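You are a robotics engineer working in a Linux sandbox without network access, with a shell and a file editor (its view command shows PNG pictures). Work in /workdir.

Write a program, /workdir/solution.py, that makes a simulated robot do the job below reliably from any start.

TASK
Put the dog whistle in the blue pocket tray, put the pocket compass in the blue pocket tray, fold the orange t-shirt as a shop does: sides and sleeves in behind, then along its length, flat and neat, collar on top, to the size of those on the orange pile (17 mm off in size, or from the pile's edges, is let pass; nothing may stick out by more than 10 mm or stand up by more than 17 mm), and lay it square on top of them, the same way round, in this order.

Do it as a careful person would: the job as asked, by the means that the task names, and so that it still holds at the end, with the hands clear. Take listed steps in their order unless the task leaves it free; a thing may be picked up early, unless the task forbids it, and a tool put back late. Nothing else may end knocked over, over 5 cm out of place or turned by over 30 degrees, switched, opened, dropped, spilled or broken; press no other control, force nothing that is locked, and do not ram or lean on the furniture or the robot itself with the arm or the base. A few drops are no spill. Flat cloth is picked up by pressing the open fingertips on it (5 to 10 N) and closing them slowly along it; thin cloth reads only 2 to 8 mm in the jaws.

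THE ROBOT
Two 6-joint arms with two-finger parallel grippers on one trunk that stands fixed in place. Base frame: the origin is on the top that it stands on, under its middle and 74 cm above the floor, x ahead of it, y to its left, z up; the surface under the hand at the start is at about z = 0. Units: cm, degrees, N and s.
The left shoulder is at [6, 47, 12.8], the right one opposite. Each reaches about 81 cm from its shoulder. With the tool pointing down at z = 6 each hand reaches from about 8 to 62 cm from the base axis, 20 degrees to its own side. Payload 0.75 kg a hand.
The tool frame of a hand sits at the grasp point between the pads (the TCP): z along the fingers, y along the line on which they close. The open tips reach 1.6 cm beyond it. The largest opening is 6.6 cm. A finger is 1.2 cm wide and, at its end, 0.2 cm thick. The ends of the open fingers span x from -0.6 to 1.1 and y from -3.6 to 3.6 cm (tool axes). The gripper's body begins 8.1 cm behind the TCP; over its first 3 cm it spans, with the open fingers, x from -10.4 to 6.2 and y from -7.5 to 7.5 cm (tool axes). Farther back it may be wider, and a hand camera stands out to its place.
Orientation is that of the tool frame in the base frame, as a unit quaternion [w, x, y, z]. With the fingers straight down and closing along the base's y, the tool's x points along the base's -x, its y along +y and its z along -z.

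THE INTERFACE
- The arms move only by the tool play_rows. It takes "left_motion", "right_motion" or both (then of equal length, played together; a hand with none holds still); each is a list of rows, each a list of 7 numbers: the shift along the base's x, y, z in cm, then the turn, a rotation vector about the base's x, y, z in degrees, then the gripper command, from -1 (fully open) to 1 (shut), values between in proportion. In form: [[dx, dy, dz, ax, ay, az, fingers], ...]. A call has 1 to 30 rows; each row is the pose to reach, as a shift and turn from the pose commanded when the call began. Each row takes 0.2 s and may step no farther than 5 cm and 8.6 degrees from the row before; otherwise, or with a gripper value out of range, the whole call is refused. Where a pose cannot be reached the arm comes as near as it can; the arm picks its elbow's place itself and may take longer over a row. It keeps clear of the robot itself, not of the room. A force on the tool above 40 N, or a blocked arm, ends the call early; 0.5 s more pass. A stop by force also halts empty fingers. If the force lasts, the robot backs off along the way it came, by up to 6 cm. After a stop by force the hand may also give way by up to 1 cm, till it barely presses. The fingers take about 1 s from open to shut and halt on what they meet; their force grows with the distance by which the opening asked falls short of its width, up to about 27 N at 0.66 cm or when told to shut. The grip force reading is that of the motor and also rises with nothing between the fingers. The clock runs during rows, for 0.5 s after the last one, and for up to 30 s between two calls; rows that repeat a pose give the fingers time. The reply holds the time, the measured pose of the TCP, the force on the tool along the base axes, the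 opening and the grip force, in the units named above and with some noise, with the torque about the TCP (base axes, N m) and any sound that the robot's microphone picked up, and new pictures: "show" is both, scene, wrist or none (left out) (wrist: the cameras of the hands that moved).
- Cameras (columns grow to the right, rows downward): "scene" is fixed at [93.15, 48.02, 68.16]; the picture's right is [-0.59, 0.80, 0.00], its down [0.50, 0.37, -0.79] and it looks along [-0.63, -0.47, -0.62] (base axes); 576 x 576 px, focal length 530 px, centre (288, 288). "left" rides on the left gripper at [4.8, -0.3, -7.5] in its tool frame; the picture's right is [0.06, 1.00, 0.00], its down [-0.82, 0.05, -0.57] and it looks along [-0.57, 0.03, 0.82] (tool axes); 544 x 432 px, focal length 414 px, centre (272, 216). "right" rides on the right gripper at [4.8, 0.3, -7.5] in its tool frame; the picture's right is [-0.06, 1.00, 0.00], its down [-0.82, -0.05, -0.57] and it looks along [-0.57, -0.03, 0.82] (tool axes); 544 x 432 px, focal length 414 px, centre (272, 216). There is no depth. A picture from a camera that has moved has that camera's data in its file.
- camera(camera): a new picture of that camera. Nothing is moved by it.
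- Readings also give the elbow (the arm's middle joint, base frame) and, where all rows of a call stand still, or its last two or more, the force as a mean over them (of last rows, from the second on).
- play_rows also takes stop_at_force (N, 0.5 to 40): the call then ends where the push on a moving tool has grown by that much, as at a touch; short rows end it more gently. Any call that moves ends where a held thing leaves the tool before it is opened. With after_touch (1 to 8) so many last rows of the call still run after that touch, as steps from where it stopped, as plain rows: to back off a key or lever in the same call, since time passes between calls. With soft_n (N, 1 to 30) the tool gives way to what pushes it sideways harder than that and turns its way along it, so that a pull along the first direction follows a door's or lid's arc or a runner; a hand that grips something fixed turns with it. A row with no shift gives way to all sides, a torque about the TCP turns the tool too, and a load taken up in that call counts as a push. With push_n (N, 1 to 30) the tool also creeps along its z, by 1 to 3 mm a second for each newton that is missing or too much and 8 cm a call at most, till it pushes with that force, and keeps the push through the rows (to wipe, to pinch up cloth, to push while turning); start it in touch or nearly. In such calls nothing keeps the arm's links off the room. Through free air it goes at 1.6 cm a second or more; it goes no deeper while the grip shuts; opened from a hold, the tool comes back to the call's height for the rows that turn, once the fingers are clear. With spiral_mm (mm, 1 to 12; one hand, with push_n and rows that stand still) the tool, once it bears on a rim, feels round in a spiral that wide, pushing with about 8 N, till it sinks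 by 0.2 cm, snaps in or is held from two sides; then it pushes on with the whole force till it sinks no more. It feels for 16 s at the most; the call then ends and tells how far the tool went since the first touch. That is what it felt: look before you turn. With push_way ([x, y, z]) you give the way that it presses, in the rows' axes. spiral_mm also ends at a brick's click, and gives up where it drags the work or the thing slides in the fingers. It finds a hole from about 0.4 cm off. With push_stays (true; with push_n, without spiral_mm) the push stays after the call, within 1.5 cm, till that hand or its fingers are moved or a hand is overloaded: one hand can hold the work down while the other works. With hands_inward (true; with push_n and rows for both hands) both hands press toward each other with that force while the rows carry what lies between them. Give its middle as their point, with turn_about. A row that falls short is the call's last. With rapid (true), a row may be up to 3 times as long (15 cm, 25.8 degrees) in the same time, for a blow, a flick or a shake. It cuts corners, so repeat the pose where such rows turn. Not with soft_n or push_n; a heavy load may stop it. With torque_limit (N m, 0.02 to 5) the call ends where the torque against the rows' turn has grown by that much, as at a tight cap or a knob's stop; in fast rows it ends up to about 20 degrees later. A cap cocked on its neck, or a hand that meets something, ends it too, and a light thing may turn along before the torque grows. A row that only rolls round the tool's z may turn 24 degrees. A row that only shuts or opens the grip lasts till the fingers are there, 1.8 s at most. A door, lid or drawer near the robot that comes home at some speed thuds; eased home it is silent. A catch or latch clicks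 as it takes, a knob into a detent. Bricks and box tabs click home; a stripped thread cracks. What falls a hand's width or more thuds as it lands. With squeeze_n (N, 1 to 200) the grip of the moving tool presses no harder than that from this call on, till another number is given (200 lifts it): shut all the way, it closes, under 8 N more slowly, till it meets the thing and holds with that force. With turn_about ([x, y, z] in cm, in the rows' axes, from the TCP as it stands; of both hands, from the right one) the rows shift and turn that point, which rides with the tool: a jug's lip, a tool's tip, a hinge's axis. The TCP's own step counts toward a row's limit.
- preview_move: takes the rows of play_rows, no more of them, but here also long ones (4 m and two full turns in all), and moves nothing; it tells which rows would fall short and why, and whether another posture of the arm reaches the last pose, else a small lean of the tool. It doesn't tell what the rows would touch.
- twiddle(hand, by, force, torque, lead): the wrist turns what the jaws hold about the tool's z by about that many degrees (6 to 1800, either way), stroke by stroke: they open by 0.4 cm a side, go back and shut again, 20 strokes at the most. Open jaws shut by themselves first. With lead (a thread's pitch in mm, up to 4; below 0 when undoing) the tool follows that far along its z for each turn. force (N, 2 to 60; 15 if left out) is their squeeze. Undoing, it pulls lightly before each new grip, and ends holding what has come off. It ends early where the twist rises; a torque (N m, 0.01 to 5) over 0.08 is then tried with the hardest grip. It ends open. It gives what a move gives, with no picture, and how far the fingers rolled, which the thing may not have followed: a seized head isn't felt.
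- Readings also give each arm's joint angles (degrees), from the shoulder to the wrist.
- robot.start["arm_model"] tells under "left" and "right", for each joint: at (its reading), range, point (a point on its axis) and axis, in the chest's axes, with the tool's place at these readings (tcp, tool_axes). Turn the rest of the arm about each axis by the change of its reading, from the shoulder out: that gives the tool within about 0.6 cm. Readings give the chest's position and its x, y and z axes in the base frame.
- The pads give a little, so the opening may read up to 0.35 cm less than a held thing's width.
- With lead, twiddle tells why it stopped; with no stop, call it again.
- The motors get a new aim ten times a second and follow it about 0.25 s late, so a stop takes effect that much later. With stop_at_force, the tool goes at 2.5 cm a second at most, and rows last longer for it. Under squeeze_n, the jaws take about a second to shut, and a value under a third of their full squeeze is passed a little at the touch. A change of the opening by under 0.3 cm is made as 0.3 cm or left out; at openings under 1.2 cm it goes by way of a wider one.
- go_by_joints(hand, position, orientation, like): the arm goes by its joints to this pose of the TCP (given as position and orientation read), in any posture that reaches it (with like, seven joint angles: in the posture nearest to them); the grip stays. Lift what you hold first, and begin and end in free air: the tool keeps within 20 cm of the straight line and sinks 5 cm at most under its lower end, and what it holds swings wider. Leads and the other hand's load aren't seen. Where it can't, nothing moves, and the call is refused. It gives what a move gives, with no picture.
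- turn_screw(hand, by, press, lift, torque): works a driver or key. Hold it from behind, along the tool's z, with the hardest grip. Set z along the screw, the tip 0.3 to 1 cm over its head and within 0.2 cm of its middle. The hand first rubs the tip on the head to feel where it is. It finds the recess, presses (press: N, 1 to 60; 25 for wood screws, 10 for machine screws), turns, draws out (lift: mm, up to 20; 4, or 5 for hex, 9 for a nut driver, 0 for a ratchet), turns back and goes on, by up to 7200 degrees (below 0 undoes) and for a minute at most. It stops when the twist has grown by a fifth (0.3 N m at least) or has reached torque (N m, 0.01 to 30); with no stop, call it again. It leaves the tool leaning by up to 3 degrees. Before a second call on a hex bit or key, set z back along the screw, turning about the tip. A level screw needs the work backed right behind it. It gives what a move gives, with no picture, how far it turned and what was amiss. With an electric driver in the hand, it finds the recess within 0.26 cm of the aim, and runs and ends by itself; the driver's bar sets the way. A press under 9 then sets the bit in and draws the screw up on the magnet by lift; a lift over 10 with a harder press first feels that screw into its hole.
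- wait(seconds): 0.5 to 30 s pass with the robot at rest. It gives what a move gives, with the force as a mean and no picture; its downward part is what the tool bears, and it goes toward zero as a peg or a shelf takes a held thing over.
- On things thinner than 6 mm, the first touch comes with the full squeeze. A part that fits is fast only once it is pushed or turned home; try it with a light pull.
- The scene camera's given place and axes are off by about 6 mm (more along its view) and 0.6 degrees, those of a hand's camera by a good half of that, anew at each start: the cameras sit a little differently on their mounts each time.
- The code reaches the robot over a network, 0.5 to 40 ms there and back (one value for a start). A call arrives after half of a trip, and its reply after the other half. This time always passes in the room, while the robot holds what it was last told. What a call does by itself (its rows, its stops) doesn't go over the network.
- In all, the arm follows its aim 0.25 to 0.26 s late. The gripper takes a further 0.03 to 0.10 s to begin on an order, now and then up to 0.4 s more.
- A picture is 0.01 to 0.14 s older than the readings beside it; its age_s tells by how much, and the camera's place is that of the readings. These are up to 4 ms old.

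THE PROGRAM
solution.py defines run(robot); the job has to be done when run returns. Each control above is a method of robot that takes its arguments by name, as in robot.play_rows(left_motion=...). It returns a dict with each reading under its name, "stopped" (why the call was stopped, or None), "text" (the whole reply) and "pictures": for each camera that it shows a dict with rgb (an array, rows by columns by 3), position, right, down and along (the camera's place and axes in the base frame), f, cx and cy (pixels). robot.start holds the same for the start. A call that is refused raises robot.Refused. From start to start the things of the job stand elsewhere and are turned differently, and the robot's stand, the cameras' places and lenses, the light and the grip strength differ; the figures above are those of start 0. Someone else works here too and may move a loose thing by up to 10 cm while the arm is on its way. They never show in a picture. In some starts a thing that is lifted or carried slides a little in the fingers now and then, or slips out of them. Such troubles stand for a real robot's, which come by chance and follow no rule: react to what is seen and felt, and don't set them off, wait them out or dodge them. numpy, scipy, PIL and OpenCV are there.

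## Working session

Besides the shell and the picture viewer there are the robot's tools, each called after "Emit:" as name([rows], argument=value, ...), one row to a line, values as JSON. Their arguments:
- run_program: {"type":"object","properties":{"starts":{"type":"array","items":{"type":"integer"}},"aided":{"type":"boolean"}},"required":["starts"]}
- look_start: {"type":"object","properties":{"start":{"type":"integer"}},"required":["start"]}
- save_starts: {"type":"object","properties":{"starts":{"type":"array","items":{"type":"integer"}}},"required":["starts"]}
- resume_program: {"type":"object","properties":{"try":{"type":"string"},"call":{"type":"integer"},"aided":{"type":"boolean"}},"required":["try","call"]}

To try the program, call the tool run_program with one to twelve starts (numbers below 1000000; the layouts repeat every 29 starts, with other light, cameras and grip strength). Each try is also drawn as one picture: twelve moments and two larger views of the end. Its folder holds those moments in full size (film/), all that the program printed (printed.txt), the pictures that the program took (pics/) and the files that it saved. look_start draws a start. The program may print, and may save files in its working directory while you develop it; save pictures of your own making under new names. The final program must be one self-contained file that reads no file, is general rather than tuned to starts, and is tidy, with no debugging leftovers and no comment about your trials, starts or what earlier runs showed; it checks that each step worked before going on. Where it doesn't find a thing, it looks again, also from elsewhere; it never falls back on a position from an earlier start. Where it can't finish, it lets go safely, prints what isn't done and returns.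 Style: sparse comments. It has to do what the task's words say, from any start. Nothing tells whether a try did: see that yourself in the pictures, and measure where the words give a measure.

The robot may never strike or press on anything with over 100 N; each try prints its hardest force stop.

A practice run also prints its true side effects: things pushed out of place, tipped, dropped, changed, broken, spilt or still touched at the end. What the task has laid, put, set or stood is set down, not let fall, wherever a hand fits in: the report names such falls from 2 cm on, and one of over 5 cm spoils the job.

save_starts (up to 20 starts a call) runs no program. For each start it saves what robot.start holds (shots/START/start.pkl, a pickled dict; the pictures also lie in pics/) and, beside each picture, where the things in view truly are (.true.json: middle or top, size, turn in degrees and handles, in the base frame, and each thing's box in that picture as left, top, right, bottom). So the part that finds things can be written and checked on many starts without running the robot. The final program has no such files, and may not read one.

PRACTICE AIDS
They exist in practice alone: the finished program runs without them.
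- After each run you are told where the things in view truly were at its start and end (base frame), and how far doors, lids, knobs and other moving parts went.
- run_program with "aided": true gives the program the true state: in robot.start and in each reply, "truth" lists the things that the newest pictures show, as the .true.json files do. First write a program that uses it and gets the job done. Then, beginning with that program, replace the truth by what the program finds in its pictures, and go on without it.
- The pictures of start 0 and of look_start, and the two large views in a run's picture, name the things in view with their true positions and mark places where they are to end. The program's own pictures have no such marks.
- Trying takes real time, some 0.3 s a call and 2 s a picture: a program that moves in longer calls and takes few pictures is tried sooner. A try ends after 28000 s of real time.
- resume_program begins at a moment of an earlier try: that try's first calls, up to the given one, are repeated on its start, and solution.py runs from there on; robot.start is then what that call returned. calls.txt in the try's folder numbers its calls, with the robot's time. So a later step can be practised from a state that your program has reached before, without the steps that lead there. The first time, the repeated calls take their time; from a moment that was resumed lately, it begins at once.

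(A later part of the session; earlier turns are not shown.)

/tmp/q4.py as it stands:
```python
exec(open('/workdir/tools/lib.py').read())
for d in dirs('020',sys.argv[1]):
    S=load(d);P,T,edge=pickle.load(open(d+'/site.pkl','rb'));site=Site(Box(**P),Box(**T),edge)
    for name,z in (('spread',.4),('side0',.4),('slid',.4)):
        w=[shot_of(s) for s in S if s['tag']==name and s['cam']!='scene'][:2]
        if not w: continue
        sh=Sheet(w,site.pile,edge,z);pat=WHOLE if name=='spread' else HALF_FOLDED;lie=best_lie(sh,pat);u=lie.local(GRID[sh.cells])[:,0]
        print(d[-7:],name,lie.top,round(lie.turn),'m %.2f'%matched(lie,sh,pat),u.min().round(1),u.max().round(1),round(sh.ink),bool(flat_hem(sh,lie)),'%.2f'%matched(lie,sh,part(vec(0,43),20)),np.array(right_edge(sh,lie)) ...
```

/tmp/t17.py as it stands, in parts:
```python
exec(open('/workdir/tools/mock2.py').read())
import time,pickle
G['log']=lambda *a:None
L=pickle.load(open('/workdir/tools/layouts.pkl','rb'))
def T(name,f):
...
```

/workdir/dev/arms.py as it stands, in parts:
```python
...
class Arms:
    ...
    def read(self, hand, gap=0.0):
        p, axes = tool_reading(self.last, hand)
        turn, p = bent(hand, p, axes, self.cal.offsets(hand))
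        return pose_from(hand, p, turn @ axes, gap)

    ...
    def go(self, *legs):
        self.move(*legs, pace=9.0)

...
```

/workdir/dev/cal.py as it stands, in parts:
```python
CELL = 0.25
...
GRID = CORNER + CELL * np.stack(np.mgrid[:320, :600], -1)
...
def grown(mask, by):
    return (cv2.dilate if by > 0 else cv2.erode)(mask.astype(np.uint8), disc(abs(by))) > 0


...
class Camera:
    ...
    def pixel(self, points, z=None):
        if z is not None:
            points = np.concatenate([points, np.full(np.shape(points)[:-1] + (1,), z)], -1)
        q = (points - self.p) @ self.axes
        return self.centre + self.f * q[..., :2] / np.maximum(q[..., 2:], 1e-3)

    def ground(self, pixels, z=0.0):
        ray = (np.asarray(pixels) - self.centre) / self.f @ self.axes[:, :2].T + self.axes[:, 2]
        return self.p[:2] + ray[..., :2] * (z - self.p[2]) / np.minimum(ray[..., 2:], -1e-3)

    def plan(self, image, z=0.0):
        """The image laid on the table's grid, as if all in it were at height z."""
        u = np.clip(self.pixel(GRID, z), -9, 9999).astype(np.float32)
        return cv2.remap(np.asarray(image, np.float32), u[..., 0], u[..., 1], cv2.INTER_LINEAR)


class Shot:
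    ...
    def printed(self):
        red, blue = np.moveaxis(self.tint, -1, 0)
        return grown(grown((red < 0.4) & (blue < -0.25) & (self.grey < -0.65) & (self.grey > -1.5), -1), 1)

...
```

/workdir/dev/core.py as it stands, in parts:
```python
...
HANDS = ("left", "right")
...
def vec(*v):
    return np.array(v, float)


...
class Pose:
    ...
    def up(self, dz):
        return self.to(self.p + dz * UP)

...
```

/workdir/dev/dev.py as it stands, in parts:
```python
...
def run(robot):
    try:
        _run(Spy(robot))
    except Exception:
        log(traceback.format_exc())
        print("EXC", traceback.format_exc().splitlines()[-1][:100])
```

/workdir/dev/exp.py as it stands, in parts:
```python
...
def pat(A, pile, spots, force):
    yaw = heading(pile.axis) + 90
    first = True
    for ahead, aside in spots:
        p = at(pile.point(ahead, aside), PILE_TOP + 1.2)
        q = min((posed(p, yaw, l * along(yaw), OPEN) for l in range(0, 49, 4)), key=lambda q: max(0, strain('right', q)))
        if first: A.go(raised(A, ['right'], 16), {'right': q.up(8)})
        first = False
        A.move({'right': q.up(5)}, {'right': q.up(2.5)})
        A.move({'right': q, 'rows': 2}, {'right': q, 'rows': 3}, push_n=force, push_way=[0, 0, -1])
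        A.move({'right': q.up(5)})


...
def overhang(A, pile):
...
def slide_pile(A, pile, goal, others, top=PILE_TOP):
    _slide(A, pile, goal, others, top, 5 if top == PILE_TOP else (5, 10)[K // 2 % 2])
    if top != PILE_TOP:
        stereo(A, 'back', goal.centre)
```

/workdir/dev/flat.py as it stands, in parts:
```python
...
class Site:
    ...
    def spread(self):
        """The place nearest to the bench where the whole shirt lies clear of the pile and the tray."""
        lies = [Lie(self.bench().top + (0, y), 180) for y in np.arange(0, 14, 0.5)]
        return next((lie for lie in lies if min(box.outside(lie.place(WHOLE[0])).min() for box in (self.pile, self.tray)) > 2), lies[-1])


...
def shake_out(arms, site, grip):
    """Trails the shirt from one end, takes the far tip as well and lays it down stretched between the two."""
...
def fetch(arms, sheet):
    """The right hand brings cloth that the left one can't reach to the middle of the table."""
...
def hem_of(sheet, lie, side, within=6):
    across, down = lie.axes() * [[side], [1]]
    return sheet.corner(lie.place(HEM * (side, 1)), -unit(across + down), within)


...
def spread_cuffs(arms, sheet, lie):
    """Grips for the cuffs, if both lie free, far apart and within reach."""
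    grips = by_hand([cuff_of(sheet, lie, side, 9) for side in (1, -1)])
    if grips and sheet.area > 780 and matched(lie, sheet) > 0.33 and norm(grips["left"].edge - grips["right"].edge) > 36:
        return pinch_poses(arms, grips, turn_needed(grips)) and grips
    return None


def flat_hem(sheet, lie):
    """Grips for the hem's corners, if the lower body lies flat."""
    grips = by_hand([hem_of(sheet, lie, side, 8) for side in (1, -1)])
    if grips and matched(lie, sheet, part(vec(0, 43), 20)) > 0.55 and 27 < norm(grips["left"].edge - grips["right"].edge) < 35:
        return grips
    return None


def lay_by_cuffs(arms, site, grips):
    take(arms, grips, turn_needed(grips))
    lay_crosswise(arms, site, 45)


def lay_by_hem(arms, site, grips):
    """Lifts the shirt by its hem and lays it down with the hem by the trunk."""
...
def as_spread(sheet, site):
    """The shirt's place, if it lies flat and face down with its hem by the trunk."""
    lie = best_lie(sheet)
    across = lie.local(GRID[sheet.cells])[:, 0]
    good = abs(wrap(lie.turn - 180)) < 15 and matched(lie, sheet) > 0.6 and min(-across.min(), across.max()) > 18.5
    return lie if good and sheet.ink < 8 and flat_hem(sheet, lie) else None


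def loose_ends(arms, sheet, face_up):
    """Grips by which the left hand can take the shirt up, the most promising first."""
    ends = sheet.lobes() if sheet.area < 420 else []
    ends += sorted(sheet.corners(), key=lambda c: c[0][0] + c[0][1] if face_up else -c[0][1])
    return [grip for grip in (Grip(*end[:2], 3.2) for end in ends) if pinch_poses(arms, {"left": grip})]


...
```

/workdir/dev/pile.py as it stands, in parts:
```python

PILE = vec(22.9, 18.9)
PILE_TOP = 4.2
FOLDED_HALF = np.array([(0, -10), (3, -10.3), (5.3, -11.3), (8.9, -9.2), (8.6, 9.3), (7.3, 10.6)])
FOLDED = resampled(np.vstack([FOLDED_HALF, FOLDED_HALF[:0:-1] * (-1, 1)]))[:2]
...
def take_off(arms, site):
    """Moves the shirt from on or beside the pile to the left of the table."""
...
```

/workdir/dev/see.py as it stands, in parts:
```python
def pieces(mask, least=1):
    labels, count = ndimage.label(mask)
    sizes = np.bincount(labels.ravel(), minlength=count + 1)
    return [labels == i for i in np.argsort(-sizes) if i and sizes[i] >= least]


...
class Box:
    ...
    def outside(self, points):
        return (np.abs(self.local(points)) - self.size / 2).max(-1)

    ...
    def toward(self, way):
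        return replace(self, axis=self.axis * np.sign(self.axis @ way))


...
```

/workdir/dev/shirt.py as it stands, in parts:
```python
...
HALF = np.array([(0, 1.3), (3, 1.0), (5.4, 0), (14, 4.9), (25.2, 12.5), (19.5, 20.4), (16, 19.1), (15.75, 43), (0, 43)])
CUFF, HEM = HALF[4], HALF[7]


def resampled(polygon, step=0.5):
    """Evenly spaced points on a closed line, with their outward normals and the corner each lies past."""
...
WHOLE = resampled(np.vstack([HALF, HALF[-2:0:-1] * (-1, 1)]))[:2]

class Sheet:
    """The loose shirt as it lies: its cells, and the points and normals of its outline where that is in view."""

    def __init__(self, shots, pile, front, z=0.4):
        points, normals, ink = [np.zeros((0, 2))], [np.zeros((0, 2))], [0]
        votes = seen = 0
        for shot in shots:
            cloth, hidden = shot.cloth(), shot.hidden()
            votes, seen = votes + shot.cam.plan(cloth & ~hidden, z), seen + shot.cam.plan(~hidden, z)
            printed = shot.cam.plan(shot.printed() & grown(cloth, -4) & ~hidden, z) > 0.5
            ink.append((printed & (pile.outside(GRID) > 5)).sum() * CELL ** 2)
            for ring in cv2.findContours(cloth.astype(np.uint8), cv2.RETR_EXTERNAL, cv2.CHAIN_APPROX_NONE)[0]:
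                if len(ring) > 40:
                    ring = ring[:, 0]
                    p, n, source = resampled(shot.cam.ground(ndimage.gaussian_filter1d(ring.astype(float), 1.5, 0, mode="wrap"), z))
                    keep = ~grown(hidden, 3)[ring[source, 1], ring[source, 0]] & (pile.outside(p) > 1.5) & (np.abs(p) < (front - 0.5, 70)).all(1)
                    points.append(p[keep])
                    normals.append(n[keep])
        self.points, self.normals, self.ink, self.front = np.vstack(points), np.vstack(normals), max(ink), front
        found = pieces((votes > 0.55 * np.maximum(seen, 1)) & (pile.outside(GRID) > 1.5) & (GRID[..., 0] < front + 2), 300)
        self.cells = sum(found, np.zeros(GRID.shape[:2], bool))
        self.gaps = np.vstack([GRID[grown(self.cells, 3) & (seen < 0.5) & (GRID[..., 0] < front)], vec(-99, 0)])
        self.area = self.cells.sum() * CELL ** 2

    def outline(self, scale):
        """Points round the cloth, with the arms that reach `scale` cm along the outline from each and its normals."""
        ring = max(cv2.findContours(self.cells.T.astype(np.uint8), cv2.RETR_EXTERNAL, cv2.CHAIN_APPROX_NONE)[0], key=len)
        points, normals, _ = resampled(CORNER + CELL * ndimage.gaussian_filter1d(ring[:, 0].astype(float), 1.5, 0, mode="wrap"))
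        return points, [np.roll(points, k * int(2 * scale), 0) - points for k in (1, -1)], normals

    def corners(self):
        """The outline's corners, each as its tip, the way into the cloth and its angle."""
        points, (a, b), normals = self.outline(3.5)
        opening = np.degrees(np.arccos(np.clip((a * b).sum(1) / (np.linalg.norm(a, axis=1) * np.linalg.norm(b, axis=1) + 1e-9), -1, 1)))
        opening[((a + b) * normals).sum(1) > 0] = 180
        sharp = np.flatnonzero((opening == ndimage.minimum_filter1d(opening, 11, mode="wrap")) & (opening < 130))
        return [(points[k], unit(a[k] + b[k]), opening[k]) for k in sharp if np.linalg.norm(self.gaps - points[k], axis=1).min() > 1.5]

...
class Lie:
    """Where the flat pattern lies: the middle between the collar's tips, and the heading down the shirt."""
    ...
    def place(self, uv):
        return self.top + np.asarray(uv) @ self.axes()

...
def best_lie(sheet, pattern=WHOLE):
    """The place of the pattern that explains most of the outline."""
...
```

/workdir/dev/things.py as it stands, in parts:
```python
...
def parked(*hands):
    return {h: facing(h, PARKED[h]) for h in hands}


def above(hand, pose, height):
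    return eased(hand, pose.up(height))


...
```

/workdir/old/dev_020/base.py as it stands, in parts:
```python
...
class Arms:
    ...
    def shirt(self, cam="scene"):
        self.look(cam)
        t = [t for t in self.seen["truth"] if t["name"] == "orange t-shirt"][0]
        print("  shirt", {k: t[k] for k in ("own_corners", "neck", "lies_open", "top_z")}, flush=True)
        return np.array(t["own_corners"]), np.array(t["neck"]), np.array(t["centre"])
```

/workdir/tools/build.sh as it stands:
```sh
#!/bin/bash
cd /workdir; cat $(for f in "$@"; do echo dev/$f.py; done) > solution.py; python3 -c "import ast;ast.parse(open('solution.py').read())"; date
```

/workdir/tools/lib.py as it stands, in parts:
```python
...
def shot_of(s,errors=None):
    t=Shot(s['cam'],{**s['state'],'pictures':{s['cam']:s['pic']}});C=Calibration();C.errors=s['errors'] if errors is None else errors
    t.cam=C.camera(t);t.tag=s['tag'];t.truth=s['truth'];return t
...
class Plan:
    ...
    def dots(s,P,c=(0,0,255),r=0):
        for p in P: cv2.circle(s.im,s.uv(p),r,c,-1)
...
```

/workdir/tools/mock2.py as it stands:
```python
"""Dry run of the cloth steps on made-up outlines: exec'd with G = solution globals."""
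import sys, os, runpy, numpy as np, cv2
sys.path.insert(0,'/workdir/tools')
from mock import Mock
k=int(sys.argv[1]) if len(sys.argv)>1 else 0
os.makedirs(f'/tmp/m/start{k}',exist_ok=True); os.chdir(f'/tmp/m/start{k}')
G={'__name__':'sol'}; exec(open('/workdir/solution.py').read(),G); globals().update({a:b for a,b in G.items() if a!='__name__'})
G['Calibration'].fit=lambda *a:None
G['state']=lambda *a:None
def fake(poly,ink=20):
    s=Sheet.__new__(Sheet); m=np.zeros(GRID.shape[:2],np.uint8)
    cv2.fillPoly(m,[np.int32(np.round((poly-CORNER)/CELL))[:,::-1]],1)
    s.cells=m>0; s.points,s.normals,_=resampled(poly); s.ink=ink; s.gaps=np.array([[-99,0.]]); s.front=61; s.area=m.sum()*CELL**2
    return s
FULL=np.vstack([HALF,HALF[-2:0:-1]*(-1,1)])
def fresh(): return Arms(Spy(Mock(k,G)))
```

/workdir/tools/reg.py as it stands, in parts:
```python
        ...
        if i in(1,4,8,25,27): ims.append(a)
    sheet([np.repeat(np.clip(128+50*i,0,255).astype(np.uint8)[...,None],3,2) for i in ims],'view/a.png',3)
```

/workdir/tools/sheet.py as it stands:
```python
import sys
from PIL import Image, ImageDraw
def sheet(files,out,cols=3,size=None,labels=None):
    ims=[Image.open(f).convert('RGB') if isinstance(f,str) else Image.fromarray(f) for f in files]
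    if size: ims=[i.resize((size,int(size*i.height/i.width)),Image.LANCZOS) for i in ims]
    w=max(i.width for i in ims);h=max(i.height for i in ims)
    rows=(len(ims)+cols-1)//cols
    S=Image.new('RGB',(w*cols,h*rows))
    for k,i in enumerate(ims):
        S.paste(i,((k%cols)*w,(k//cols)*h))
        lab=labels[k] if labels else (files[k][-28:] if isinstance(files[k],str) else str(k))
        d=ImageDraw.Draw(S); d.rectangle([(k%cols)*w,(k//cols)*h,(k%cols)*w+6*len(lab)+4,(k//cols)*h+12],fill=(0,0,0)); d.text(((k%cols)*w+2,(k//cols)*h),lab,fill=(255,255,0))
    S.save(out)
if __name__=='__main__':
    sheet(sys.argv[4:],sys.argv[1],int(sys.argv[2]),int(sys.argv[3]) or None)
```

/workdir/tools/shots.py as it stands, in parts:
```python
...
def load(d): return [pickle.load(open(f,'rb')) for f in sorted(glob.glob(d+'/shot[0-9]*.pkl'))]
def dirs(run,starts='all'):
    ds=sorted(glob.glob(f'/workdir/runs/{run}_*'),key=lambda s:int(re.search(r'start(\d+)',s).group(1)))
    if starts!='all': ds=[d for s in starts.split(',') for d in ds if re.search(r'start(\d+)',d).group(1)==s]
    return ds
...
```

```bash
cd /workdir; python3 - <<'EOF'
s=open('dev/shirt.py').read()
old=s[s.index("    def __init__(self, shots, pile, front"):s.index("    def outline(")]
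new='''    def __init__(self, shots, pile, front, z=0.4):
        points, normals, ink = [np.zeros((0, 2))], [np.zeros((0, 2))], [0]
        votes = seen = 0
        for shot in shots:
            cloth, hidden = shot.cloth(), shot.hidden() | silhouette(shot, pile, PILE_TOP)
            votes, seen = votes + shot.cam.plan(cloth & ~hidden, z), seen + shot.cam.plan(~hidden, z)
            ink.append(shot.cam.plan(shot.printed() & grown(cloth, -4) & ~hidden, z).sum() * CELL ** 2)
            for ring in cv2.findContours(cloth.astype(np.uint8), cv2.RETR_EXTERNAL, cv2.CHAIN_APPROX_NONE)[0]:
                if len(ring) > 40:
                    ring = ring[:, 0]
                    p, n, source = resampled(shot.cam.ground(ndimage.gaussian_filter1d(ring.astype(float), 1.5, 0, mode="wrap"), z))
                    keep = ~grown(hidden, 3)[ring[source, 1], ring[source, 0]] & (np.abs(p) < (front - 0.5, 70)).all(1)
                    points.append(p[keep])
                    normals.append(n[keep])
        self.points, self.normals, self.ink, self.front = np.vstack(points), np.vstack(normals), max(ink), front
        found = pieces((votes > 0.55 * np.maximum(seen, 1)) & (GRID[..., 0] < front + 2), 300)
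        self.cells = sum((cells for cells in found if cells.sum() > 0.15 * found[0].sum()), np.zeros(GRID.shape[:2], bool))
        unseen = (seen < 0.5) & (GRID[..., 0] < front) & (pile.outside(GRID) > 2)
        self.gaps = np.vstack([GRID[grown(self.cells, 3) & unseen], vec(-99, 0)])
        self.area = self.cells.sum() * CELL ** 2

'''
s=s.replace(old,new)
s=s.replace('''class Sheet:''','''def silhouette(shot, box, height):
    """The pixels that an upright box covers, with a margin."""
    ring = replace(box, size=box.size + 1.6).ring()
    mask = np.zeros(shot.grey.shape, np.uint8)
    if box.size.all():
        pixels = np.vstack([shot.cam.pixel(ring, z) for z in (0, height)])
        cv2.fillConvexPoly(mask, cv2.convexHull(np.int32(np.clip(pixels, -5000, 5000))), 1)
    return mask > 0


class Sheet:''')
s=s.replace("CUFF, HEM = HALF[4], HALF[7]\n","CUFF, HEM = HALF[4], HALF[7]\nPILE = vec(22.9, 18.9)\nPILE_TOP = 4.2\n")
open('dev/shirt.py','w').write(s)
s=open('dev/pile.py').read().replace("PILE = vec(22.9, 18.9)\nPILE_TOP = 4.2\n","")
open('dev/pile.py','w').write(s)
EOF
(OMP_NUM_THREADS=1 timeout 500 python /tmp/q4.py 0,10,21,22,5 > /tmp/a.txt 2>&1 & OMP_NUM_THREADS=1 timeout 500 python /tmp/q4.py 9,25,26,8 > /tmp/b.txt 2>&1; wait); cat /tmp/a.txt /tmp/b.txt | cut -c1-200; cat tools/states.py
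```

```text
_start0 spread [55.5  6.1] 178 m 0.65 -17.9 25.3 0 False 0.89 [-16.7 -16.5] 1
_start0 side0 [55.  6.] 179 m 0.81 -8.9 25.1 0 False 0.65 [-8.7 -8.5] 1
_start0 slid [55.7  2.6] 185 m 0.76 -9.9 26.4 0 False 0.65 [-9.5 -8.6] 1
start10 spread [56.3  5.5] 179 m 0.64 -18.8 20.9 0 False 0.82 [-17.8 -15.7] 1
start10 side0 [55.9  4.2] 178 m 0.76 -9.0 21.5 0 False 0.59 [-8.  -8.6] 1
start10 slid [56.3  1.6] 183 m 0.80 -9.2 22.8 0 False 0.65 [-8.9 -8.7] 1
start21 spread [55.8  6. ] 180 m 0.69 -19.0 20.2 0 True 1.00 [-17.8 -16. ] 1
start21 side0 [56.   6.4] 181 m 0.85 -9.2 20.0 0 False 0.65 [-9.2 -8.8] 1
start21 slid [56.5  1.3] 181 m 0.86 -9.3 21.5 0 False 0.66 [-9.  -8.8] 1
start22 spread [56.3  7.3] 179 m 0.74 -18.8 23.6 0 False 0.97 [-17.6 -16.2] 1
start22 side0 [56.2  7.8] 182 m 0.76 -8.4 23.3 0 False 0.63 [-8.1 -8.3] 1
start22 slid [56.1  3.2] 185 m 0.85 -9.5 25.8 0 False 0.40 [-9.4 -8.5] 1
_start5 spread [55.8  8.6] 179 m 0.78 -24.1 24.9 0 False 0.94 [-23.6 -15.7] 1
_start5 side0 [55.9  9.8] 181 m 0.80 -8.8 24.2 0 False 0.43 [-8.5 -8.7] 1
_start5 slid [56.1  1.9] 183 m 0.87 -9.0 25.4 0 False 0.61 [-8.9 -8.4] 1
_start9 spread [56.2  9.3] 184 m 0.74 -25.4 19.9 0 False 0.74 [-24.8 -15.5] 1
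_start9 side0 [55.8  9.7] 183 m 0.72 -9.0 19.2 0 False 0.50 [-8.9 -8.5] 1
_start9 slid [56.   0.7] 179 m 0.83 -9.2 20.9 0 False 0.65 [-8.5 -9.1] 1
start25 spread [56.4  6.9] 178 m 0.81 -23.8 24.7 0 False 0.86 [-23.2 -16.1] 1
start25 side0 [56.7  7.6] 179 m 0.86 -9.0 24.5 0 False 0.40 [-8.7 -8.3] 1
start25 slid [56.3  2.9] 184 m 0.96 -9.6 25.7 0 False 0.63 [-9.4 -8.6] 1
start26 spread [56.6  8.3] 178 m 0.79 -23.3 24.9 0 True 1.00 [-22.5 -16.2] 1
_start8 spread [56.8 11.7] 187 m 0.72 -24.8 22.3 0 False 0.63 [-24.4 -15.1] 1
_start8 side0 [56.8  8.6] 182 m 0.86 -8.9 24.4 0 False 0.54 [-8.7 -8.4] 1
_start8 slid [56.3  2.5] 184 m 0.86 -9.6 26.1 0 False 0.64 [-9.3 -8.6] 1
"""states.py OUT COLS RUN STARTS TAGREGEX [px x0 x1 y0 y1]: one merged top-down view per tagged look"""
exec(open('/workdir/tools/lib.py').read())
out,cols,run,starts,tag=sys.argv[1:6];px,x0,x1,y0,y1=[float(a) for a in sys.argv[6:]] or (3.6,0,62,-22,44)
ims=[];labs=[]
for r in run.split('+'):
  for d in dirs(r,starts):
    S=load(d);group=[]
    for i,s in enumerate(S):
        if not re.search(tag,s['tag']): continue
        if s['cam']!='scene': group.append((i,s))
        if group and (s['cam']=='scene' or i+1==len(S) or S[i+1]['tag']!=s['tag']):
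            P=None
            for j,g in group[::-1]:
                sh=shot_of(g);Q=Plan(sh,(x0,x1),(y0,y1),px)
                if P is None: P=Q;continue
                sh.rgb=np.repeat(255*np.uint8(~grown(sh.hidden(),4))[...,None],3,2);M=Plan(sh,(x0,x1),(y0,y1),px).im[...,0]>200
                P.im[M]=Q.im[M]
            P.marks(s['truth']);ims.append(P.im);labs.append(f"{d.split('/')[-1].replace('_start','/')} #{group[0][0]} {s['tag']}");group=[]
contact(ims,out,int(cols),None,labs)
```

```bash
cd /workdir; cat > /tmp/q5.py <<'EOF'
exec(open('/workdir/tools/lib.py').read())
ims=[];labs=[]
for d in dirs('020','0,10,21,22,5,9,25,8'):
    S=load(d);P,T,edge=pickle.load(open(d+'/site.pkl','rb'));site=Site(Box(**P),Box(**T),edge)
    g=[s for s in S if s['tag']=='spread'];n=[s['cam'] for s in g].index('scene');w=[shot_of(s) for s in g[:n]]
    sh=Sheet(w,site.pile,edge);lie=best_lie(sh)
    P=Plan(w[1],(4,62),(-26,40),4.5);P.dots(sh.points,(0,255,0));P.dots(sh.gaps,(255,0,255));P.dots([c[0] for c in sh.corners()],(0,0,255),3);P.dots(lie.place(WHOLE[0]),(255,255,255))
    ims.append(P.im);labs.append(d[-7:]+str(n));print(d,[hem_of(sh,lie,s,8) for s in (1,-1)])
contact(ims,'view/a.png',4,None,labs)
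EOF
OMP_NUM_THREADS=1 python /tmp/q5.py | cut -c1-250
```

```text
/workdir/runs/020_start0 [(array([12.9, 22. ]), array([ 0.8, -0.7]), np.float64(110.85519722039284)), (array([12.7, -8.6]), array([0.7, 0.8]), np.float64(97.45253182458536))]
/workdir/runs/020_start10 [(array([13.9, 21.2]), array([ 0.7, -0.7]), np.float64(94.41840129224353)), (array([13.3, -9.4]), array([0.6, 0.8]), np.float64(105.27052621884445))]
/workdir/runs/020_start21 [(array([13.4, 21.7]), array([ 0.7, -0.7]), np.float64(108.32344213828299)), (array([12.9, -9.3]), array([0.7, 0.7]), np.float64(113.1049097758026))]
/workdir/runs/020_start22 [(array([13.4, 22.2]), array([ 0.7, -0.7]), np.float64(101.85903117087896)), (array([14.2, -8.3]), array([0.5, 0.9]), np.float64(110.29725631401587))]
/workdir/runs/020_start5 [(array([13., 24.]), array([ 0.7, -0.7]), np.float64(102.10783610860962)), (array([12.9, -6.2]), array([0.7, 0.7]), np.float64(100.02517279420567))]
/workdir/runs/020_start9 [(array([13.2, 22.3]), array([ 0.7, -0.7]), np.float64(104.87631652747304)), (array([13.2, -8.3]), array([0.6, 0.8]), np.float64(105.4235293926506))]
/workdir/runs/020_start25 [(array([13.6, 22.8]), array([ 0.8, -0.7]), np.float64(109.77283331779847)), (array([13.9, -8.2]), array([0.5, 0.9]), np.float64(102.01857889628991))]
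/workdir/runs/020_start8 [(array([13.5, 22.1]), array([ 0.7, -0.7]), np.float64(113.57076043571902)), (array([14.7, -9. ]), array([0.6, 0.8]), np.float64(94.92903071964399))]
```

View /workdir/view/a.png

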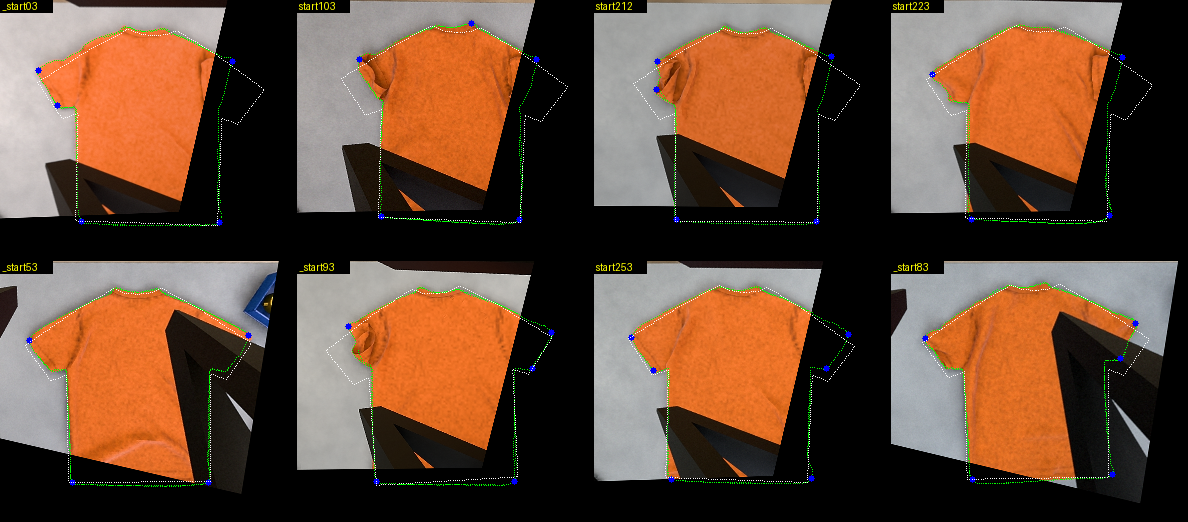

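```bash
cd /workdir; sed -i 's/across.max()) > 18.5/across.max()) > 17/' dev/flat.py
tools/build.sh core cal arms see things shirt cloth flat fold pile job dev exp
cat > /tmp/t18.py <<'EOF'
exec(open('/workdir/tools/mock2.py').read())
import time,pickle
G['state']=lambda *a:None
L=pickle.load(open('/workdir/tools/layouts.pkl','rb'))
pile,tray=(Box(**b) for b in L[0]);pile=replace(pile.toward(vec(1,0)),size=PILE);site=Site(pile,tray,61.5)
def T(name,f):
    A=fresh();A.obstacles={'pile':(pile,4.2),'tray':(tray,2.8)};A.go(parked(*HANDS));t=time.time()
    try: f(A);print(name+' ok',round(time.time()-t))
    except Exception as e: traceback.print_exc()
g=Box(vec(20,1.5),vec(1,0),PILE)
far=Lie(vec(6,10),0);sh=fake(far.place(FULL))
T('hem',lambda A:lay_by_hem(A,site,flat_hem(sh,far)))
T('cuffs',lambda A:lay_by_cuffs(A,site,spread_cuffs(A,sh,far)))
near=site.spread();s2=fake(near.place(FULL),0)
print(as_spread(s2,site))
T('hem near',lambda A:lay_by_hem(A,site,flat_hem(s2,near)))
T('ends',lambda A:print([e.edge for e in loose_ends(A,s2,True)]))
T('shake',lambda A:shake_out(A,site,loose_ends(A,s2,True)[0]))
T('fetch',lambda A:fetch(A,sh))
T('over',lambda A:overhang(A,g))
T('pat',lambda A:pat(A,g,[(5, 7), (-1, 7), (-1, -7), (5, -7)],4))
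T('back',lambda A:slide_pile(A,g,pile,[tray],5.6))
T('off',lambda A:take_off(A,replace(site,pile=g)))
EOF
OMP_NUM_THREADS=1 timeout 560 python /tmp/t18.py 0 2>&1 | grep -v 'shot ' | cut -c1-200
```

```text
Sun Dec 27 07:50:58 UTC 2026
* t=1.3 lay_by_hem {Grip([48.9 25.6]) Grip([49.  -5.4])} -> None
hem ok 2
* t=1.3 lay_by_cuffs {Grip([18.4 34.9]) Grip([ 18.5 -15. ])} -> None
cuffs ok 4
* t=15.9 as_spread Sheet(area 1471 ink 0) -> Lie([56.3  5.5] 180)
Lie(top=array([56.3,  5.5]), turn=180.00000000000028)
* t=1.3 lay_by_hem {Grip([13.6 21.2]) Grip([ 13.4 -10.1])} -> None
hem near ok 2
[array([ 13.4, -10.1]), array([ 36.4, -14.3]), array([ 43.7, -19.5]), array([13.6, 21.2]), array([36.3, 25.1]), array([43.9, 30.4])]
ends ok 3
* t=1.3 shake_out Grip([ 13.4 -10.1]) FAILED the cloth is out of reach
Traceback (most recent call last):
  File "/tmp/t18.py", line 8, in T
    try: f(A);print(name+' ok',round(time.time()-t))
         ~^^^
  File "/tmp/t18.py", line 18, in <lambda>
    T('shake',lambda A:shake_out(A,site,loose_ends(A,s2,True)[0]))
                       ~~~~~~~~~^^^^^^^^^^^^^^^^^^^^^^^^^^^^^^^^^
  File "<string>", line 1782, in g
  File "<string>", line 1214, in shake_out
  File "<string>", line 1197, in take
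  File "<string>", line 1045, in pinch
sol.Mishap: the cloth is out of reach
* t=8.9 give_up_hold -> None
* t=1.3 fetch Sheet(area 1469 ink 20) -> None
fetch ok 2
* t=1.3 overhang Box([20.   1.5] 0 [22.9 18.9]) -> inf
* stereo piled
   shirt {'centre': [43.9, 33.8, 2.2], 'size': None, 'yaw': None, 'own_corners': [[48.2, 31.9, 0.1], [44.6, 35.2, 2.2], [52.4, 27.4, 0.3], [46.9, 41.3, 0.1]], 'neck': [34.1, 25.8, 0.4], 'lies_open': 0
   pile [24.2, -27.4, 3.1] 77.0
   pile [23.3, -27.3, 1.0] 75.0
over ok 1
   strain right 7 [25.3  8.8 15. ] [ 60.  51.  24.   1.  96. -19.]
pat ok 0
* t=1.3 slide_pile Box([20.   1.5] 0 [22.9 18.9]) Box([ 24.2 -27.4] -13 [22.9 18.9]) (Box([ 51.2 -25.1] 71 [15. 10.])) 5.6 5 -> None
* stereo back
   shirt {'centre': [43.9, 33.8, 2.2], 'size': None, 'yaw': None, 'own_corners': [[48.2, 31.9, 0.1], [44.6, 35.2, 2.2], [52.4, 27.4, 0.3], [46.9, 41.3, 0.1]], 'neck': [34.1, 25.8, 0.4], 'lies_open': 0
   pile [24.2, -27.4, 3.1] 77.0
   pile [23.3, -27.3, 1.0] 75.0
back ok 1
* t=11.6 give_up_hold (32 36) -> None
* t=1.3 take_off -> None
off ok 9
```

```bash
cd /workdir; python3 - <<'EOF'
s=open('dev/exp.py').read()
s=s.replace("{'right': q.up(8)}","{'right': above('right', q, 8)}").replace("{'right': q.up(5)}","{'right': above('right', q, 5)}")
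open('dev/exp.py','w').write(s)
EOF
tools/build.sh core cal arms see things shirt cloth flat fold pile job dev exp
```

```text
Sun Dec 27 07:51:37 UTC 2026
```

Emit:
run_program(starts=[1,3,4,7,12,13,14,16,20,23,24,28], aided=true)

```text
start 1: the program ran to its end; ended at 407 s after 213 calls; force stops 0; side effects: none; picture: runs/022_start1/film.png
truly, at the start (base frame, cm): dog whistle middle [38.3, -20.2, 0.9], turned 29.0 degrees; blue pocket tray top [53.9, -47.3, 0.4], turned 95.0 degrees; pocket compass middle [45.4, -15.8, 0.9], turned 99.0 degrees; orange t-shirt middle [32.9, 16.7, 2.2], its own corners (two of the hem, then the upper outer ends) [[36.9, 14.5, 0.1], [33.6, 18.1, 2.2], [40.8, 9.6, 0.3], [36.5, 24.0, 0.1]], the middle of its top edge [22.4, 9.5, 0.4], 24% lying open; folded orange t-shirt middle [32.8, -49.3, 3.1], turned 95.0 degrees; folded orange t-shirt middle [31.6, -50.0, 1.0], turned 93.0 degrees
truly, at the end (base frame, cm): dog whistle middle [54.4, -50.9, 1.3], turned -42.0 degrees; blue pocket tray top [54.3, -46.4, 0.4], turned 95.0 degrees; pocket compass middle [54.4, -43.4, 1.3], turned 49.0 degrees; orange t-shirt middle [33.7, -47.7, 5.5], its own corners (two of the hem, then the upper outer ends) [[25.1, -56.0, 5.0], [26.7, -41.5, 4.3], [28.0, -49.1, 5.0], [27.8, -50.0, 5.7]], the middle of its top edge [22.0, -48.0, 4.3], 30% lying open; folded orange t-shirt middle [32.9, -47.2, 3.1], turned 97.0 degrees; folded orange t-shirt middle [31.7, -48.7, 1.0], turned 94.0 degrees; pocket tray middle [54.3, -46.4, 1.4], turned 95.0 degrees

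start 3: the program ran to its end; ended at 395 s after 205 calls; force stops 0; side effects: none; picture: runs/022_start3/film.png
truly, at the start (base frame, cm): dog whistle middle [34.3, -31.4, 0.9], turned -172.0 degrees; blue pocket tray top [53.2, -45.6, 0.4], turned 96.0 degrees; pocket compass middle [43.5, -10.2, 0.9], turned -25.0 degrees; orange t-shirt middle [39.5, 13.8, 2.2], its own corners (two of the hem, then the upper outer ends) [[43.9, 12.7, 0.1], [39.8, 15.3, 2.2], [48.9, 8.8, 0.3], [41.2, 21.7, 0.1]], the middle of its top edge [31.1, 4.3, 0.4], 24% lying open; folded orange t-shirt middle [31.7, -48.0, 3.1], turned 101.0 degrees; folded orange t-shirt middle [30.6, -49.3, 1.0], turned 98.0 degrees; pocket tray middle [53.2, -45.6, 1.4], turned 96.0 degrees
truly, at the end (base frame, cm): dog whistle middle [53.4, -48.0, 1.3], turned 162.0 degrees; blue pocket tray top [53.2, -45.6, 0.4], turned 96.0 degrees; pocket compass middle [53.0, -42.3, 1.3], turned -115.0 degrees; orange t-shirt middle [34.6, -46.5, 5.5], its own corners (two of the hem, then the upper outer ends) [[27.8, -55.3, 4.6], [26.5, -41.0, 4.3], [28.9, -46.3, 5.0], [29.0, -48.1, 4.8]], the middle of its top edge [21.8, -46.7, 4.3], 31% lying open; folded orange t-shirt middle [32.2, -47.0, 3.1], turned 101.0 degrees; folded orange t-shirt middle [31.1, -48.6, 1.0], turned 98.0 degrees; pocket tray middle [53.2, -45.6, 1.4], turned 96.0 degrees

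start 4: the program ran to its end; ended at 396 s after 213 calls; force stops 0; side effects: none; picture: runs/022_start4/film.png
truly, at the start (base frame, cm): dog whistle middle [58.1, -20.3, 0.9], turned 118.0 degrees; blue pocket tray top [52.1, -33.8, 0.4], turned 87.0 degrees; pocket compass middle [36.9, -5.8, 0.9], turned 46.0 degrees; orange t-shirt middle [38.7, 21.7, 2.2], its own corners (two of the hem, then the upper outer ends) [[43.2, 20.8, 0.1], [39.0, 23.2, 2.2], [48.4, 17.3, 0.3], [39.9, 29.7, 0.1]], the middle of its top edge [30.9, 11.7, 0.4], 24% lying open; folded orange t-shirt middle [30.5, -39.7, 3.1], turned 66.0 degrees; folded orange t-shirt middle [29.6, -40.1, 1.0], turned 63.0 degrees
truly, at the end (base frame, cm): dog whistle middle [51.6, -36.8, 1.3], turned -171.0 degrees; blue pocket tray top [52.1, -33.8, 0.4], turned 87.0 degrees; pocket compass middle [52.3, -30.9, 1.3], turned 6.0 degrees; orange t-shirt middle [31.2, -38.1, 5.3], its own corners (two of the hem, then the upper outer ends) [[24.1, -44.5, 4.3], [27.6, -27.5, 4.4], [29.5, -41.0, 4.8], [24.5, -38.7, 4.5]], the middle of its top edge [19.6, -31.6, 4.3], 33% lying open; folded orange t-shirt middle [29.7, -36.5, 3.1], turned 83.0 degrees; folded orange t-shirt middle [29.4, -37.7, 1.0], turned 82.0 degrees; pocket tray middle [52.1, -33.8, 1.4], turned 87.0 degrees

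start 7: the program ran to its end; ended at 889 s after 444 calls; force stops 0; side effects: none; picture: runs/022_start7/film.png
truly, at the start (base frame, cm): dog whistle middle [46.4, 1.2, 0.9], turned -124.0 degrees; blue pocket tray top [53.6, -26.5, 0.4], turned 82.0 degrees; pocket compass middle [27.1, 3.9, 0.9], turned -15.0 degrees; orange t-shirt middle [38.7, 33.3, 2.2], its own corners (two of the hem, then the upper outer ends) [[43.3, 33.3, 0.1], [38.6, 34.9, 2.2], [49.0, 30.8, 0.3], [38.4, 41.4, 0.1]], the middle of its top edge [32.8, 22.1, 0.4], 24% lying open; folded orange t-shirt middle [31.5, -28.2, 3.1], turned 60.0 degrees; folded orange t-shirt middle [30.7, -28.5, 1.0], turned 57.0 degrees; pocket tray middle [53.6, -26.5, 1.4], turned 82.0 degrees
truly, at the end (base frame, cm): dog whistle middle [52.2, -29.7, 1.3], turned -171.0 degrees; blue pocket tray top [53.2, -26.5, 0.4], turned 82.0 degrees; pocket compass middle [53.5, -23.8, 1.3], turned -14.0 degrees; orange t-shirt middle [25.0, 9.0, 0.8], its own corners (two of the hem, then the upper outer ends) [[35.0, 12.7, 1.1], [17.3, 33.8, 0.2], [42.8, 20.4, 0.8], [20.0, -12.3, 1.4]], the middle of its top edge [33.5, -3.6, 0.8], 58% lying open; folded orange t-shirt middle [31.1, -27.8, 3.1], turned 64.0 degrees; folded orange t-shirt middle [30.4, -28.1, 1.0], turned 61.0 degrees
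Stopped: the t-shirt could not be spread out.
Not done: folding the t-shirt and laying it on the pile.

start 12: the program ran to its end; ended at 621 s after 296 calls; force stops 0; side effects: none; picture: runs/022_start12/film.png
truly, at the start (base frame, cm): dog whistle middle [37.4, -0.2, 0.9], turned 93.0 degrees; blue pocket tray top [40.6, -25.3, 0.4], turned 122.0 degrees; pocket compass middle [17.1, -1.9, 0.9], turned 113.0 degrees; orange t-shirt middle [31.7, 31.6, 2.2], its own corners (two of the hem, then the upper outer ends) [[36.1, 30.5, 0.1], [32.0, 33.1, 2.2], [41.1, 26.7, 0.3], [33.4, 39.5, 0.1]], the middle of its top edge [23.3, 22.1, 0.4], 24% lying open; folded orange t-shirt middle [15.2, -27.9, 3.1], turned 66.0 degrees; pocket tray middle [40.6, -25.3, 1.4], turned 122.0 degrees; folded orange t-shirt middle [14.3, -28.3, 1.0], turned 63.0 degrees
truly, at the end (base frame, cm): dog whistle middle [42.4, -28.3, 1.3], turned -16.0 degrees; blue pocket tray top [40.6, -25.0, 0.4], turned 122.0 degrees; pocket compass middle [38.9, -22.5, 1.3], turned 143.0 degrees; orange t-shirt middle [22.6, 5.9, 0.7], its own corners (two of the hem, then the upper outer ends) [[39.8, 20.9, 1.0], [12.9, 30.6, 1.5], [28.7, 7.9, 0.1], [35.6, -9.5, 0.2]], the middle of its top edge [14.8, -11.5, 0.2], 62% lying open; folded orange t-shirt middle [15.2, -27.9, 3.1], turned 66.0 degrees; folded orange t-shirt middle [14.3, -28.3, 1.0], turned 63.0 degrees; pocket tray middle [40.6, -25.0, 1.4], turned 122.0 degrees
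Stopped: the t-shirt could not be spread out.
Not done: folding the t-shirt and laying it on the pile.

start 13: the program ran to its end; ended at 367 s after 195 calls; force stops 0; side effects: none; picture: runs/022_start13/film.png
truly, at the start (base frame, cm): dog whistle middle [39.9, -5.5, 0.9], turned 146.0 degrees; blue pocket tray top [28.1, -37.1, 0.4], turned 85.0 degrees; pocket compass middle [19.1, -3.7, 0.9], turned 53.0 degrees; orange t-shirt middle [26.8, 31.5, 2.2], its own corners (two of the hem, then the upper outer ends) [[31.4, 31.2, 0.1], [26.9, 33.1, 2.2], [37.0, 28.3, 0.3], [27.2, 39.6, 0.1]], the middle of its top edge [20.2, 20.7, 0.4], 24% lying open; folded orange t-shirt middle [6.3, -24.0, 3.1], turned 85.0 degrees; folded orange t-shirt middle [5.3, -23.9, 1.0], turned 83.0 degrees; pocket tray middle [28.1, -37.1, 1.4], turned 85.0 degrees
truly, at the end (base frame, cm): dog whistle middle [27.5, -40.9, 1.3], turned -164.0 degrees; blue pocket tray top [28.1, -37.1, 0.4], turned 85.0 degrees; pocket compass middle [28.3, -34.2, 1.3], turned 103.0 degrees; orange t-shirt middle [7.4, -23.5, 5.6], its own corners (two of the hem, then the upper outer ends) [[0.4, -29.4, 4.4], [2.6, -16.0, 4.4], [1.8, -22.3, 6.6], [-0.3, -25.4, 5.0]], the middle of its top edge [-5.5, -20.3, 4.3], 30% lying open; pocket tray middle [28.1, -37.1, 1.4], turned 85.0 degrees; folded orange t-shirt middle [6.0, -23.5, 3.1], turned 90.0 degrees; folded orange t-shirt middle [4.8, -24.3, 1.0], turned 86.0 degrees

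start 14: the program ran to its end; ended at 542 s after 279 calls; force stops 0; side effects: none; picture: runs/022_start14/film.png
truly, at the start (base frame, cm): dog whistle middle [32.5, -3.0, 0.9], turned 153.0 degrees; blue pocket tray top [40.1, -37.0, 0.4], turned 120.0 degrees; pocket compass middle [30.6, 7.0, 0.9], turned 103.0 degrees; orange t-shirt middle [34.6, 36.1, 2.2], its own corners (two of the hem, then the upper outer ends) [[39.1, 35.2, 0.1], [34.9, 37.7, 2.2], [44.3, 31.7, 0.3], [35.8, 44.1, 0.1]], the middle of its top edge [26.8, 26.1, 0.4], 24% lying open; folded orange t-shirt middle [16.5, -22.5, 3.1], turned 73.0 degrees; folded orange t-shirt middle [15.5, -22.7, 1.0], turned 71.0 degrees; pocket tray middle [40.1, -37.0, 1.4], turned 120.0 degrees
truly, at the end (base frame, cm): dog whistle middle [40.6, -39.4, 1.3], turned 174.0 degrees; blue pocket tray top [39.6, -37.1, 0.4], turned 120.0 degrees; pocket compass middle [38.2, -34.2, 1.3], turned 149.0 degrees; orange t-shirt middle [24.6, 12.9, 0.8], its own corners (two of the hem, then the upper outer ends) [[18.0, 39.8, 0.7], [40.8, 26.7, 0.2], [34.9, -6.2, 0.3], [31.1, 14.2, 0.1]], the middle of its top edge [16.7, -5.1, 1.2], 62% lying open; folded orange t-shirt middle [16.5, -22.5, 3.1], turned 73.0 degrees; pocket tray middle [39.6, -37.1, 1.4], turned 120.0 degrees; folded orange t-shirt middle [15.5, -22.7, 1.0], turned 71.0 degrees
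Stopped: the t-shirt could not be spread out.
Not done: folding the t-shirt and laying it on the pile.

start 16: the program ran to its end; ended at 624 s after 313 calls; force stops 0; side effects: none; picture: runs/022_start16/film.png
truly, at the start (base frame, cm): dog whistle middle [40.7, -12.6, 0.9], turned -43.0 degrees; blue pocket tray top [49.5, -31.9, 0.4], turned 78.0 degrees; pocket compass middle [26.5, 2.8, 0.9], turned -57.0 degrees; orange t-shirt middle [44.4, 37.9, 2.2], its own corners (two of the hem, then the upper outer ends) [[48.6, 35.9, 0.1], [45.1, 39.4, 2.2], [52.7, 31.2, 0.3], [47.7, 45.3, 0.1]], the middle of its top edge [34.3, 30.3, 0.4], 24% lying open; folded orange t-shirt middle [22.0, -25.6, 3.1], turned 86.0 degrees; folded orange t-shirt middle [21.0, -25.5, 1.0], turned 83.0 degrees; pocket tray middle [49.5, -31.9, 1.4], turned 78.0 degrees
truly, at the end (base frame, cm): dog whistle middle [49.3, -35.0, 1.3], turned -5.0 degrees; blue pocket tray top [49.5, -31.9, 0.4], turned 78.0 degrees; pocket compass middle [50.0, -28.8, 1.3], turned -57.0 degrees; orange t-shirt middle [24.1, -24.2, 5.6], its own corners (two of the hem, then the upper outer ends) [[16.2, -29.3, 4.3], [17.6, -19.0, 4.3], [20.8, -25.4, 4.9], [17.2, -23.3, 5.0]], the middle of its top edge [11.7, -22.3, 4.3], 28% lying open; folded orange t-shirt middle [22.1, -23.6, 3.1], turned 86.0 degrees; folded orange t-shirt middle [21.2, -24.2, 1.0], turned 84.0 degrees; pocket tray middle [49.5, -31.9, 1.4], turned 78.0 degrees

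start 20: the program ran to its end; ended at 615 s after 290 calls; force stops 0; side effects: none; picture: runs/022_start20/film.png
truly, at the start (base frame, cm): dog whistle middle [36.7, -8.1, 0.9], turned -179.0 degrees; blue pocket tray top [46.7, -29.7, 0.4], turned 60.0 degrees; pocket compass middle [44.6, 6.4, 0.9], turned -46.0 degrees; orange t-shirt middle [40.5, 31.8, 2.2], its own corners (two of the hem, then the upper outer ends) [[45.1, 31.8, 0.1], [40.4, 33.4, 2.2], [50.8, 29.3, 0.3], [40.2, 39.9, 0.1]], the middle of its top edge [34.6, 20.6, 0.4], 24% lying open; folded orange t-shirt middle [21.0, -23.0, 3.1], turned 76.0 degrees; folded orange t-shirt middle [20.0, -23.0, 1.0], turned 74.0 degrees; pocket tray middle [46.7, -29.7, 1.4], turned 60.0 degrees
truly, at the end (base frame, cm): dog whistle middle [42.9, -32.2, 1.3], turned -160.0 degrees; blue pocket tray top [45.2, -29.6, 0.4], turned 61.0 degrees; pocket compass middle [47.0, -26.5, 1.3], turned -85.0 degrees; orange t-shirt middle [25.3, 13.7, 0.7], its own corners (two of the hem, then the upper outer ends) [[15.5, 37.8, 1.8], [37.3, 23.3, 0.8], [24.7, -9.9, 0.5], [43.8, 20.7, 0.3]], the middle of its top edge [30.8, -2.3, 0.2], 56% lying open; folded orange t-shirt middle [21.0, -23.3, 3.1], turned 77.0 degrees; folded orange t-shirt middle [20.0, -23.0, 1.0], turned 74.0 degrees; pocket tray middle [45.2, -29.6, 1.4], turned 61.0 degrees
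Stopped: the t-shirt could not be spread out.
Not done: folding the t-shirt and laying it on the pile.

start 23: the program ran to its end; ended at 317 s after 167 calls; force stops 0; side effects: youth tee is still touched; picture: runs/022_start23/film.png
truly, at the start (base frame, cm): dog whistle middle [26.1, -2.5, 0.9], turned 99.0 degrees; blue pocket tray top [36.6, -21.3, 0.4], turned 102.0 degrees; pocket compass middle [14.8, 8.3, 0.9], turned -13.0 degrees; orange t-shirt middle [31.4, 35.8, 2.2], its own corners (two of the hem, then the upper outer ends) [[35.5, 33.5, 0.1], [32.2, 37.2, 2.2], [39.2, 28.5, 0.3], [35.2, 43.0, 0.1]], the middle of its top edge [20.9, 28.8, 0.4], 24% lying open; pocket tray middle [36.6, -21.3, 1.4], turned 102.0 degrees; folded orange t-shirt middle [11.2, -21.4, 3.1], turned 108.0 degrees; folded orange t-shirt middle [10.3, -22.4, 1.0], turned 105.0 degrees
truly, at the end (base frame, cm): dog whistle middle [37.3, -24.0, 1.3], turned 30.0 degrees; blue pocket tray top [36.6, -21.3, 0.4], turned 102.0 degrees; pocket compass middle [36.1, -18.3, 1.3], turned -33.0 degrees; orange t-shirt middle [26.0, 20.3, 0.7], its own corners (two of the hem, then the upper outer ends) [[47.0, 5.8, 0.2], [42.3, 35.7, 1.8], [16.6, 43.0, 1.3], [19.3, -4.1, 0.2]], the middle of its top edge [26.5, 20.6, 0.6], 69% lying open; folded orange t-shirt middle [11.2, -21.4, 3.1], turned 108.0 degrees; folded orange t-shirt middle [10.3, -22.4, 1.0], turned 105.0 degrees; pocket tray middle [36.6, -21.3, 1.4], turned 102.0 degrees
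Stopped: an arm was stopped.
The hands could not be parked: an arm was stopped.
Not done: folding the t-shirt and laying it on the pile.

start 24: the program ran to its end; ended at 388 s after 210 calls; force stops 0; side effects: none; picture: runs/022_start24/film.png
truly, at the start (base frame, cm): dog whistle middle [48.0, -32.0, 0.9], turned 93.0 degrees; blue pocket tray top [52.6, -47.9, 0.4], turned 76.0 degrees; pocket compass middle [27.7, -20.2, 0.9], turned 90.0 degrees; orange t-shirt middle [39.6, 18.3, 2.2], its own corners (two of the hem, then the upper outer ends) [[43.3, 15.6, 0.1], [40.6, 19.6, 2.2], [46.5, 10.2, 0.3], [44.2, 25.0, 0.1]], the middle of its top edge [28.3, 12.7, 0.4], 24% lying open; folded orange t-shirt middle [31.5, -52.4, 3.1], turned 87.0 degrees; folded orange t-shirt middle [30.5, -52.4, 1.0], turned 84.0 degrees; pocket tray middle [52.6, -47.9, 1.4], turned 76.0 degrees
truly, at the end (base frame, cm): dog whistle middle [52.2, -50.6, 1.3], turned 6.0 degrees; blue pocket tray top [52.6, -47.9, 0.4], turned 76.0 degrees; pocket compass middle [53.3, -44.7, 1.3], turned 90.0 degrees; orange t-shirt middle [33.0, -51.2, 5.1], its own corners (two of the hem, then the upper outer ends) [[25.6, -60.4, 0.7], [27.5, -44.2, 4.5], [29.1, -49.3, 6.1], [26.2, -52.1, 4.6]], the middle of its top edge [20.8, -48.0, 4.3], 32% lying open; folded orange t-shirt middle [31.9, -49.9, 3.1], turned 87.0 degrees; folded orange t-shirt middle [30.8, -50.6, 1.0], turned 84.0 degrees; pocket tray middle [52.6, -47.9, 1.4], turned 76.0 degrees

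start 28: the program ran to its end; ended at 364 s after 171 calls; force stops 0; side effects: none; picture: runs/022_start28/film.png
truly, at the start (base frame, cm): dog whistle middle [35.0, -24.8, 0.9], turned 19.0 degrees; blue pocket tray top [52.1, -44.9, 0.4], turned 84.0 degrees; pocket compass middle [48.8, -7.7, 0.9], turned 159.0 degrees; orange t-shirt middle [33.4, 15.6, 2.2], its own corners (two of the hem, then the upper outer ends) [[37.6, 13.6, 0.1], [34.1, 17.1, 2.2], [41.7, 8.9, 0.3], [36.7, 23.1, 0.1]], the middle of its top edge [23.3, 8.0, 0.4], 24% lying open; folded orange t-shirt middle [31.2, -45.0, 3.1], turned 88.0 degrees; folded orange t-shirt middle [30.2, -45.1, 1.0], turned 86.0 degrees; pocket tray middle [52.1, -44.9, 1.4], turned 84.0 degrees
truly, at the end (base frame, cm): dog whistle middle [51.9, -47.9, 1.3], turned 19.0 degrees; blue pocket tray top [52.1, -44.9, 0.4], turned 84.0 degrees; pocket compass middle [52.4, -41.7, 1.3], turned 59.0 degrees; orange t-shirt middle [44.6, 4.3, 1.4], its own corners (two of the hem, then the upper outer ends) [[56.1, 1.1, 1.9], [53.6, 9.8, 1.3], [50.1, 7.8, 0.6], [43.5, 7.8, 1.5]], the middle of its top edge [55.7, 2.5, 0.2], 27% lying open; folded orange t-shirt middle [31.2, -45.0, 3.1], turned 88.0 degrees; folded orange t-shirt middle [30.2, -45.1, 1.0], turned 86.0 degrees; pocket tray middle [52.1, -44.9, 1.4], turned 84.0 degrees
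Stopped: an arm was stopped.
Not done: folding the t-shirt and laying it on the pile.
```

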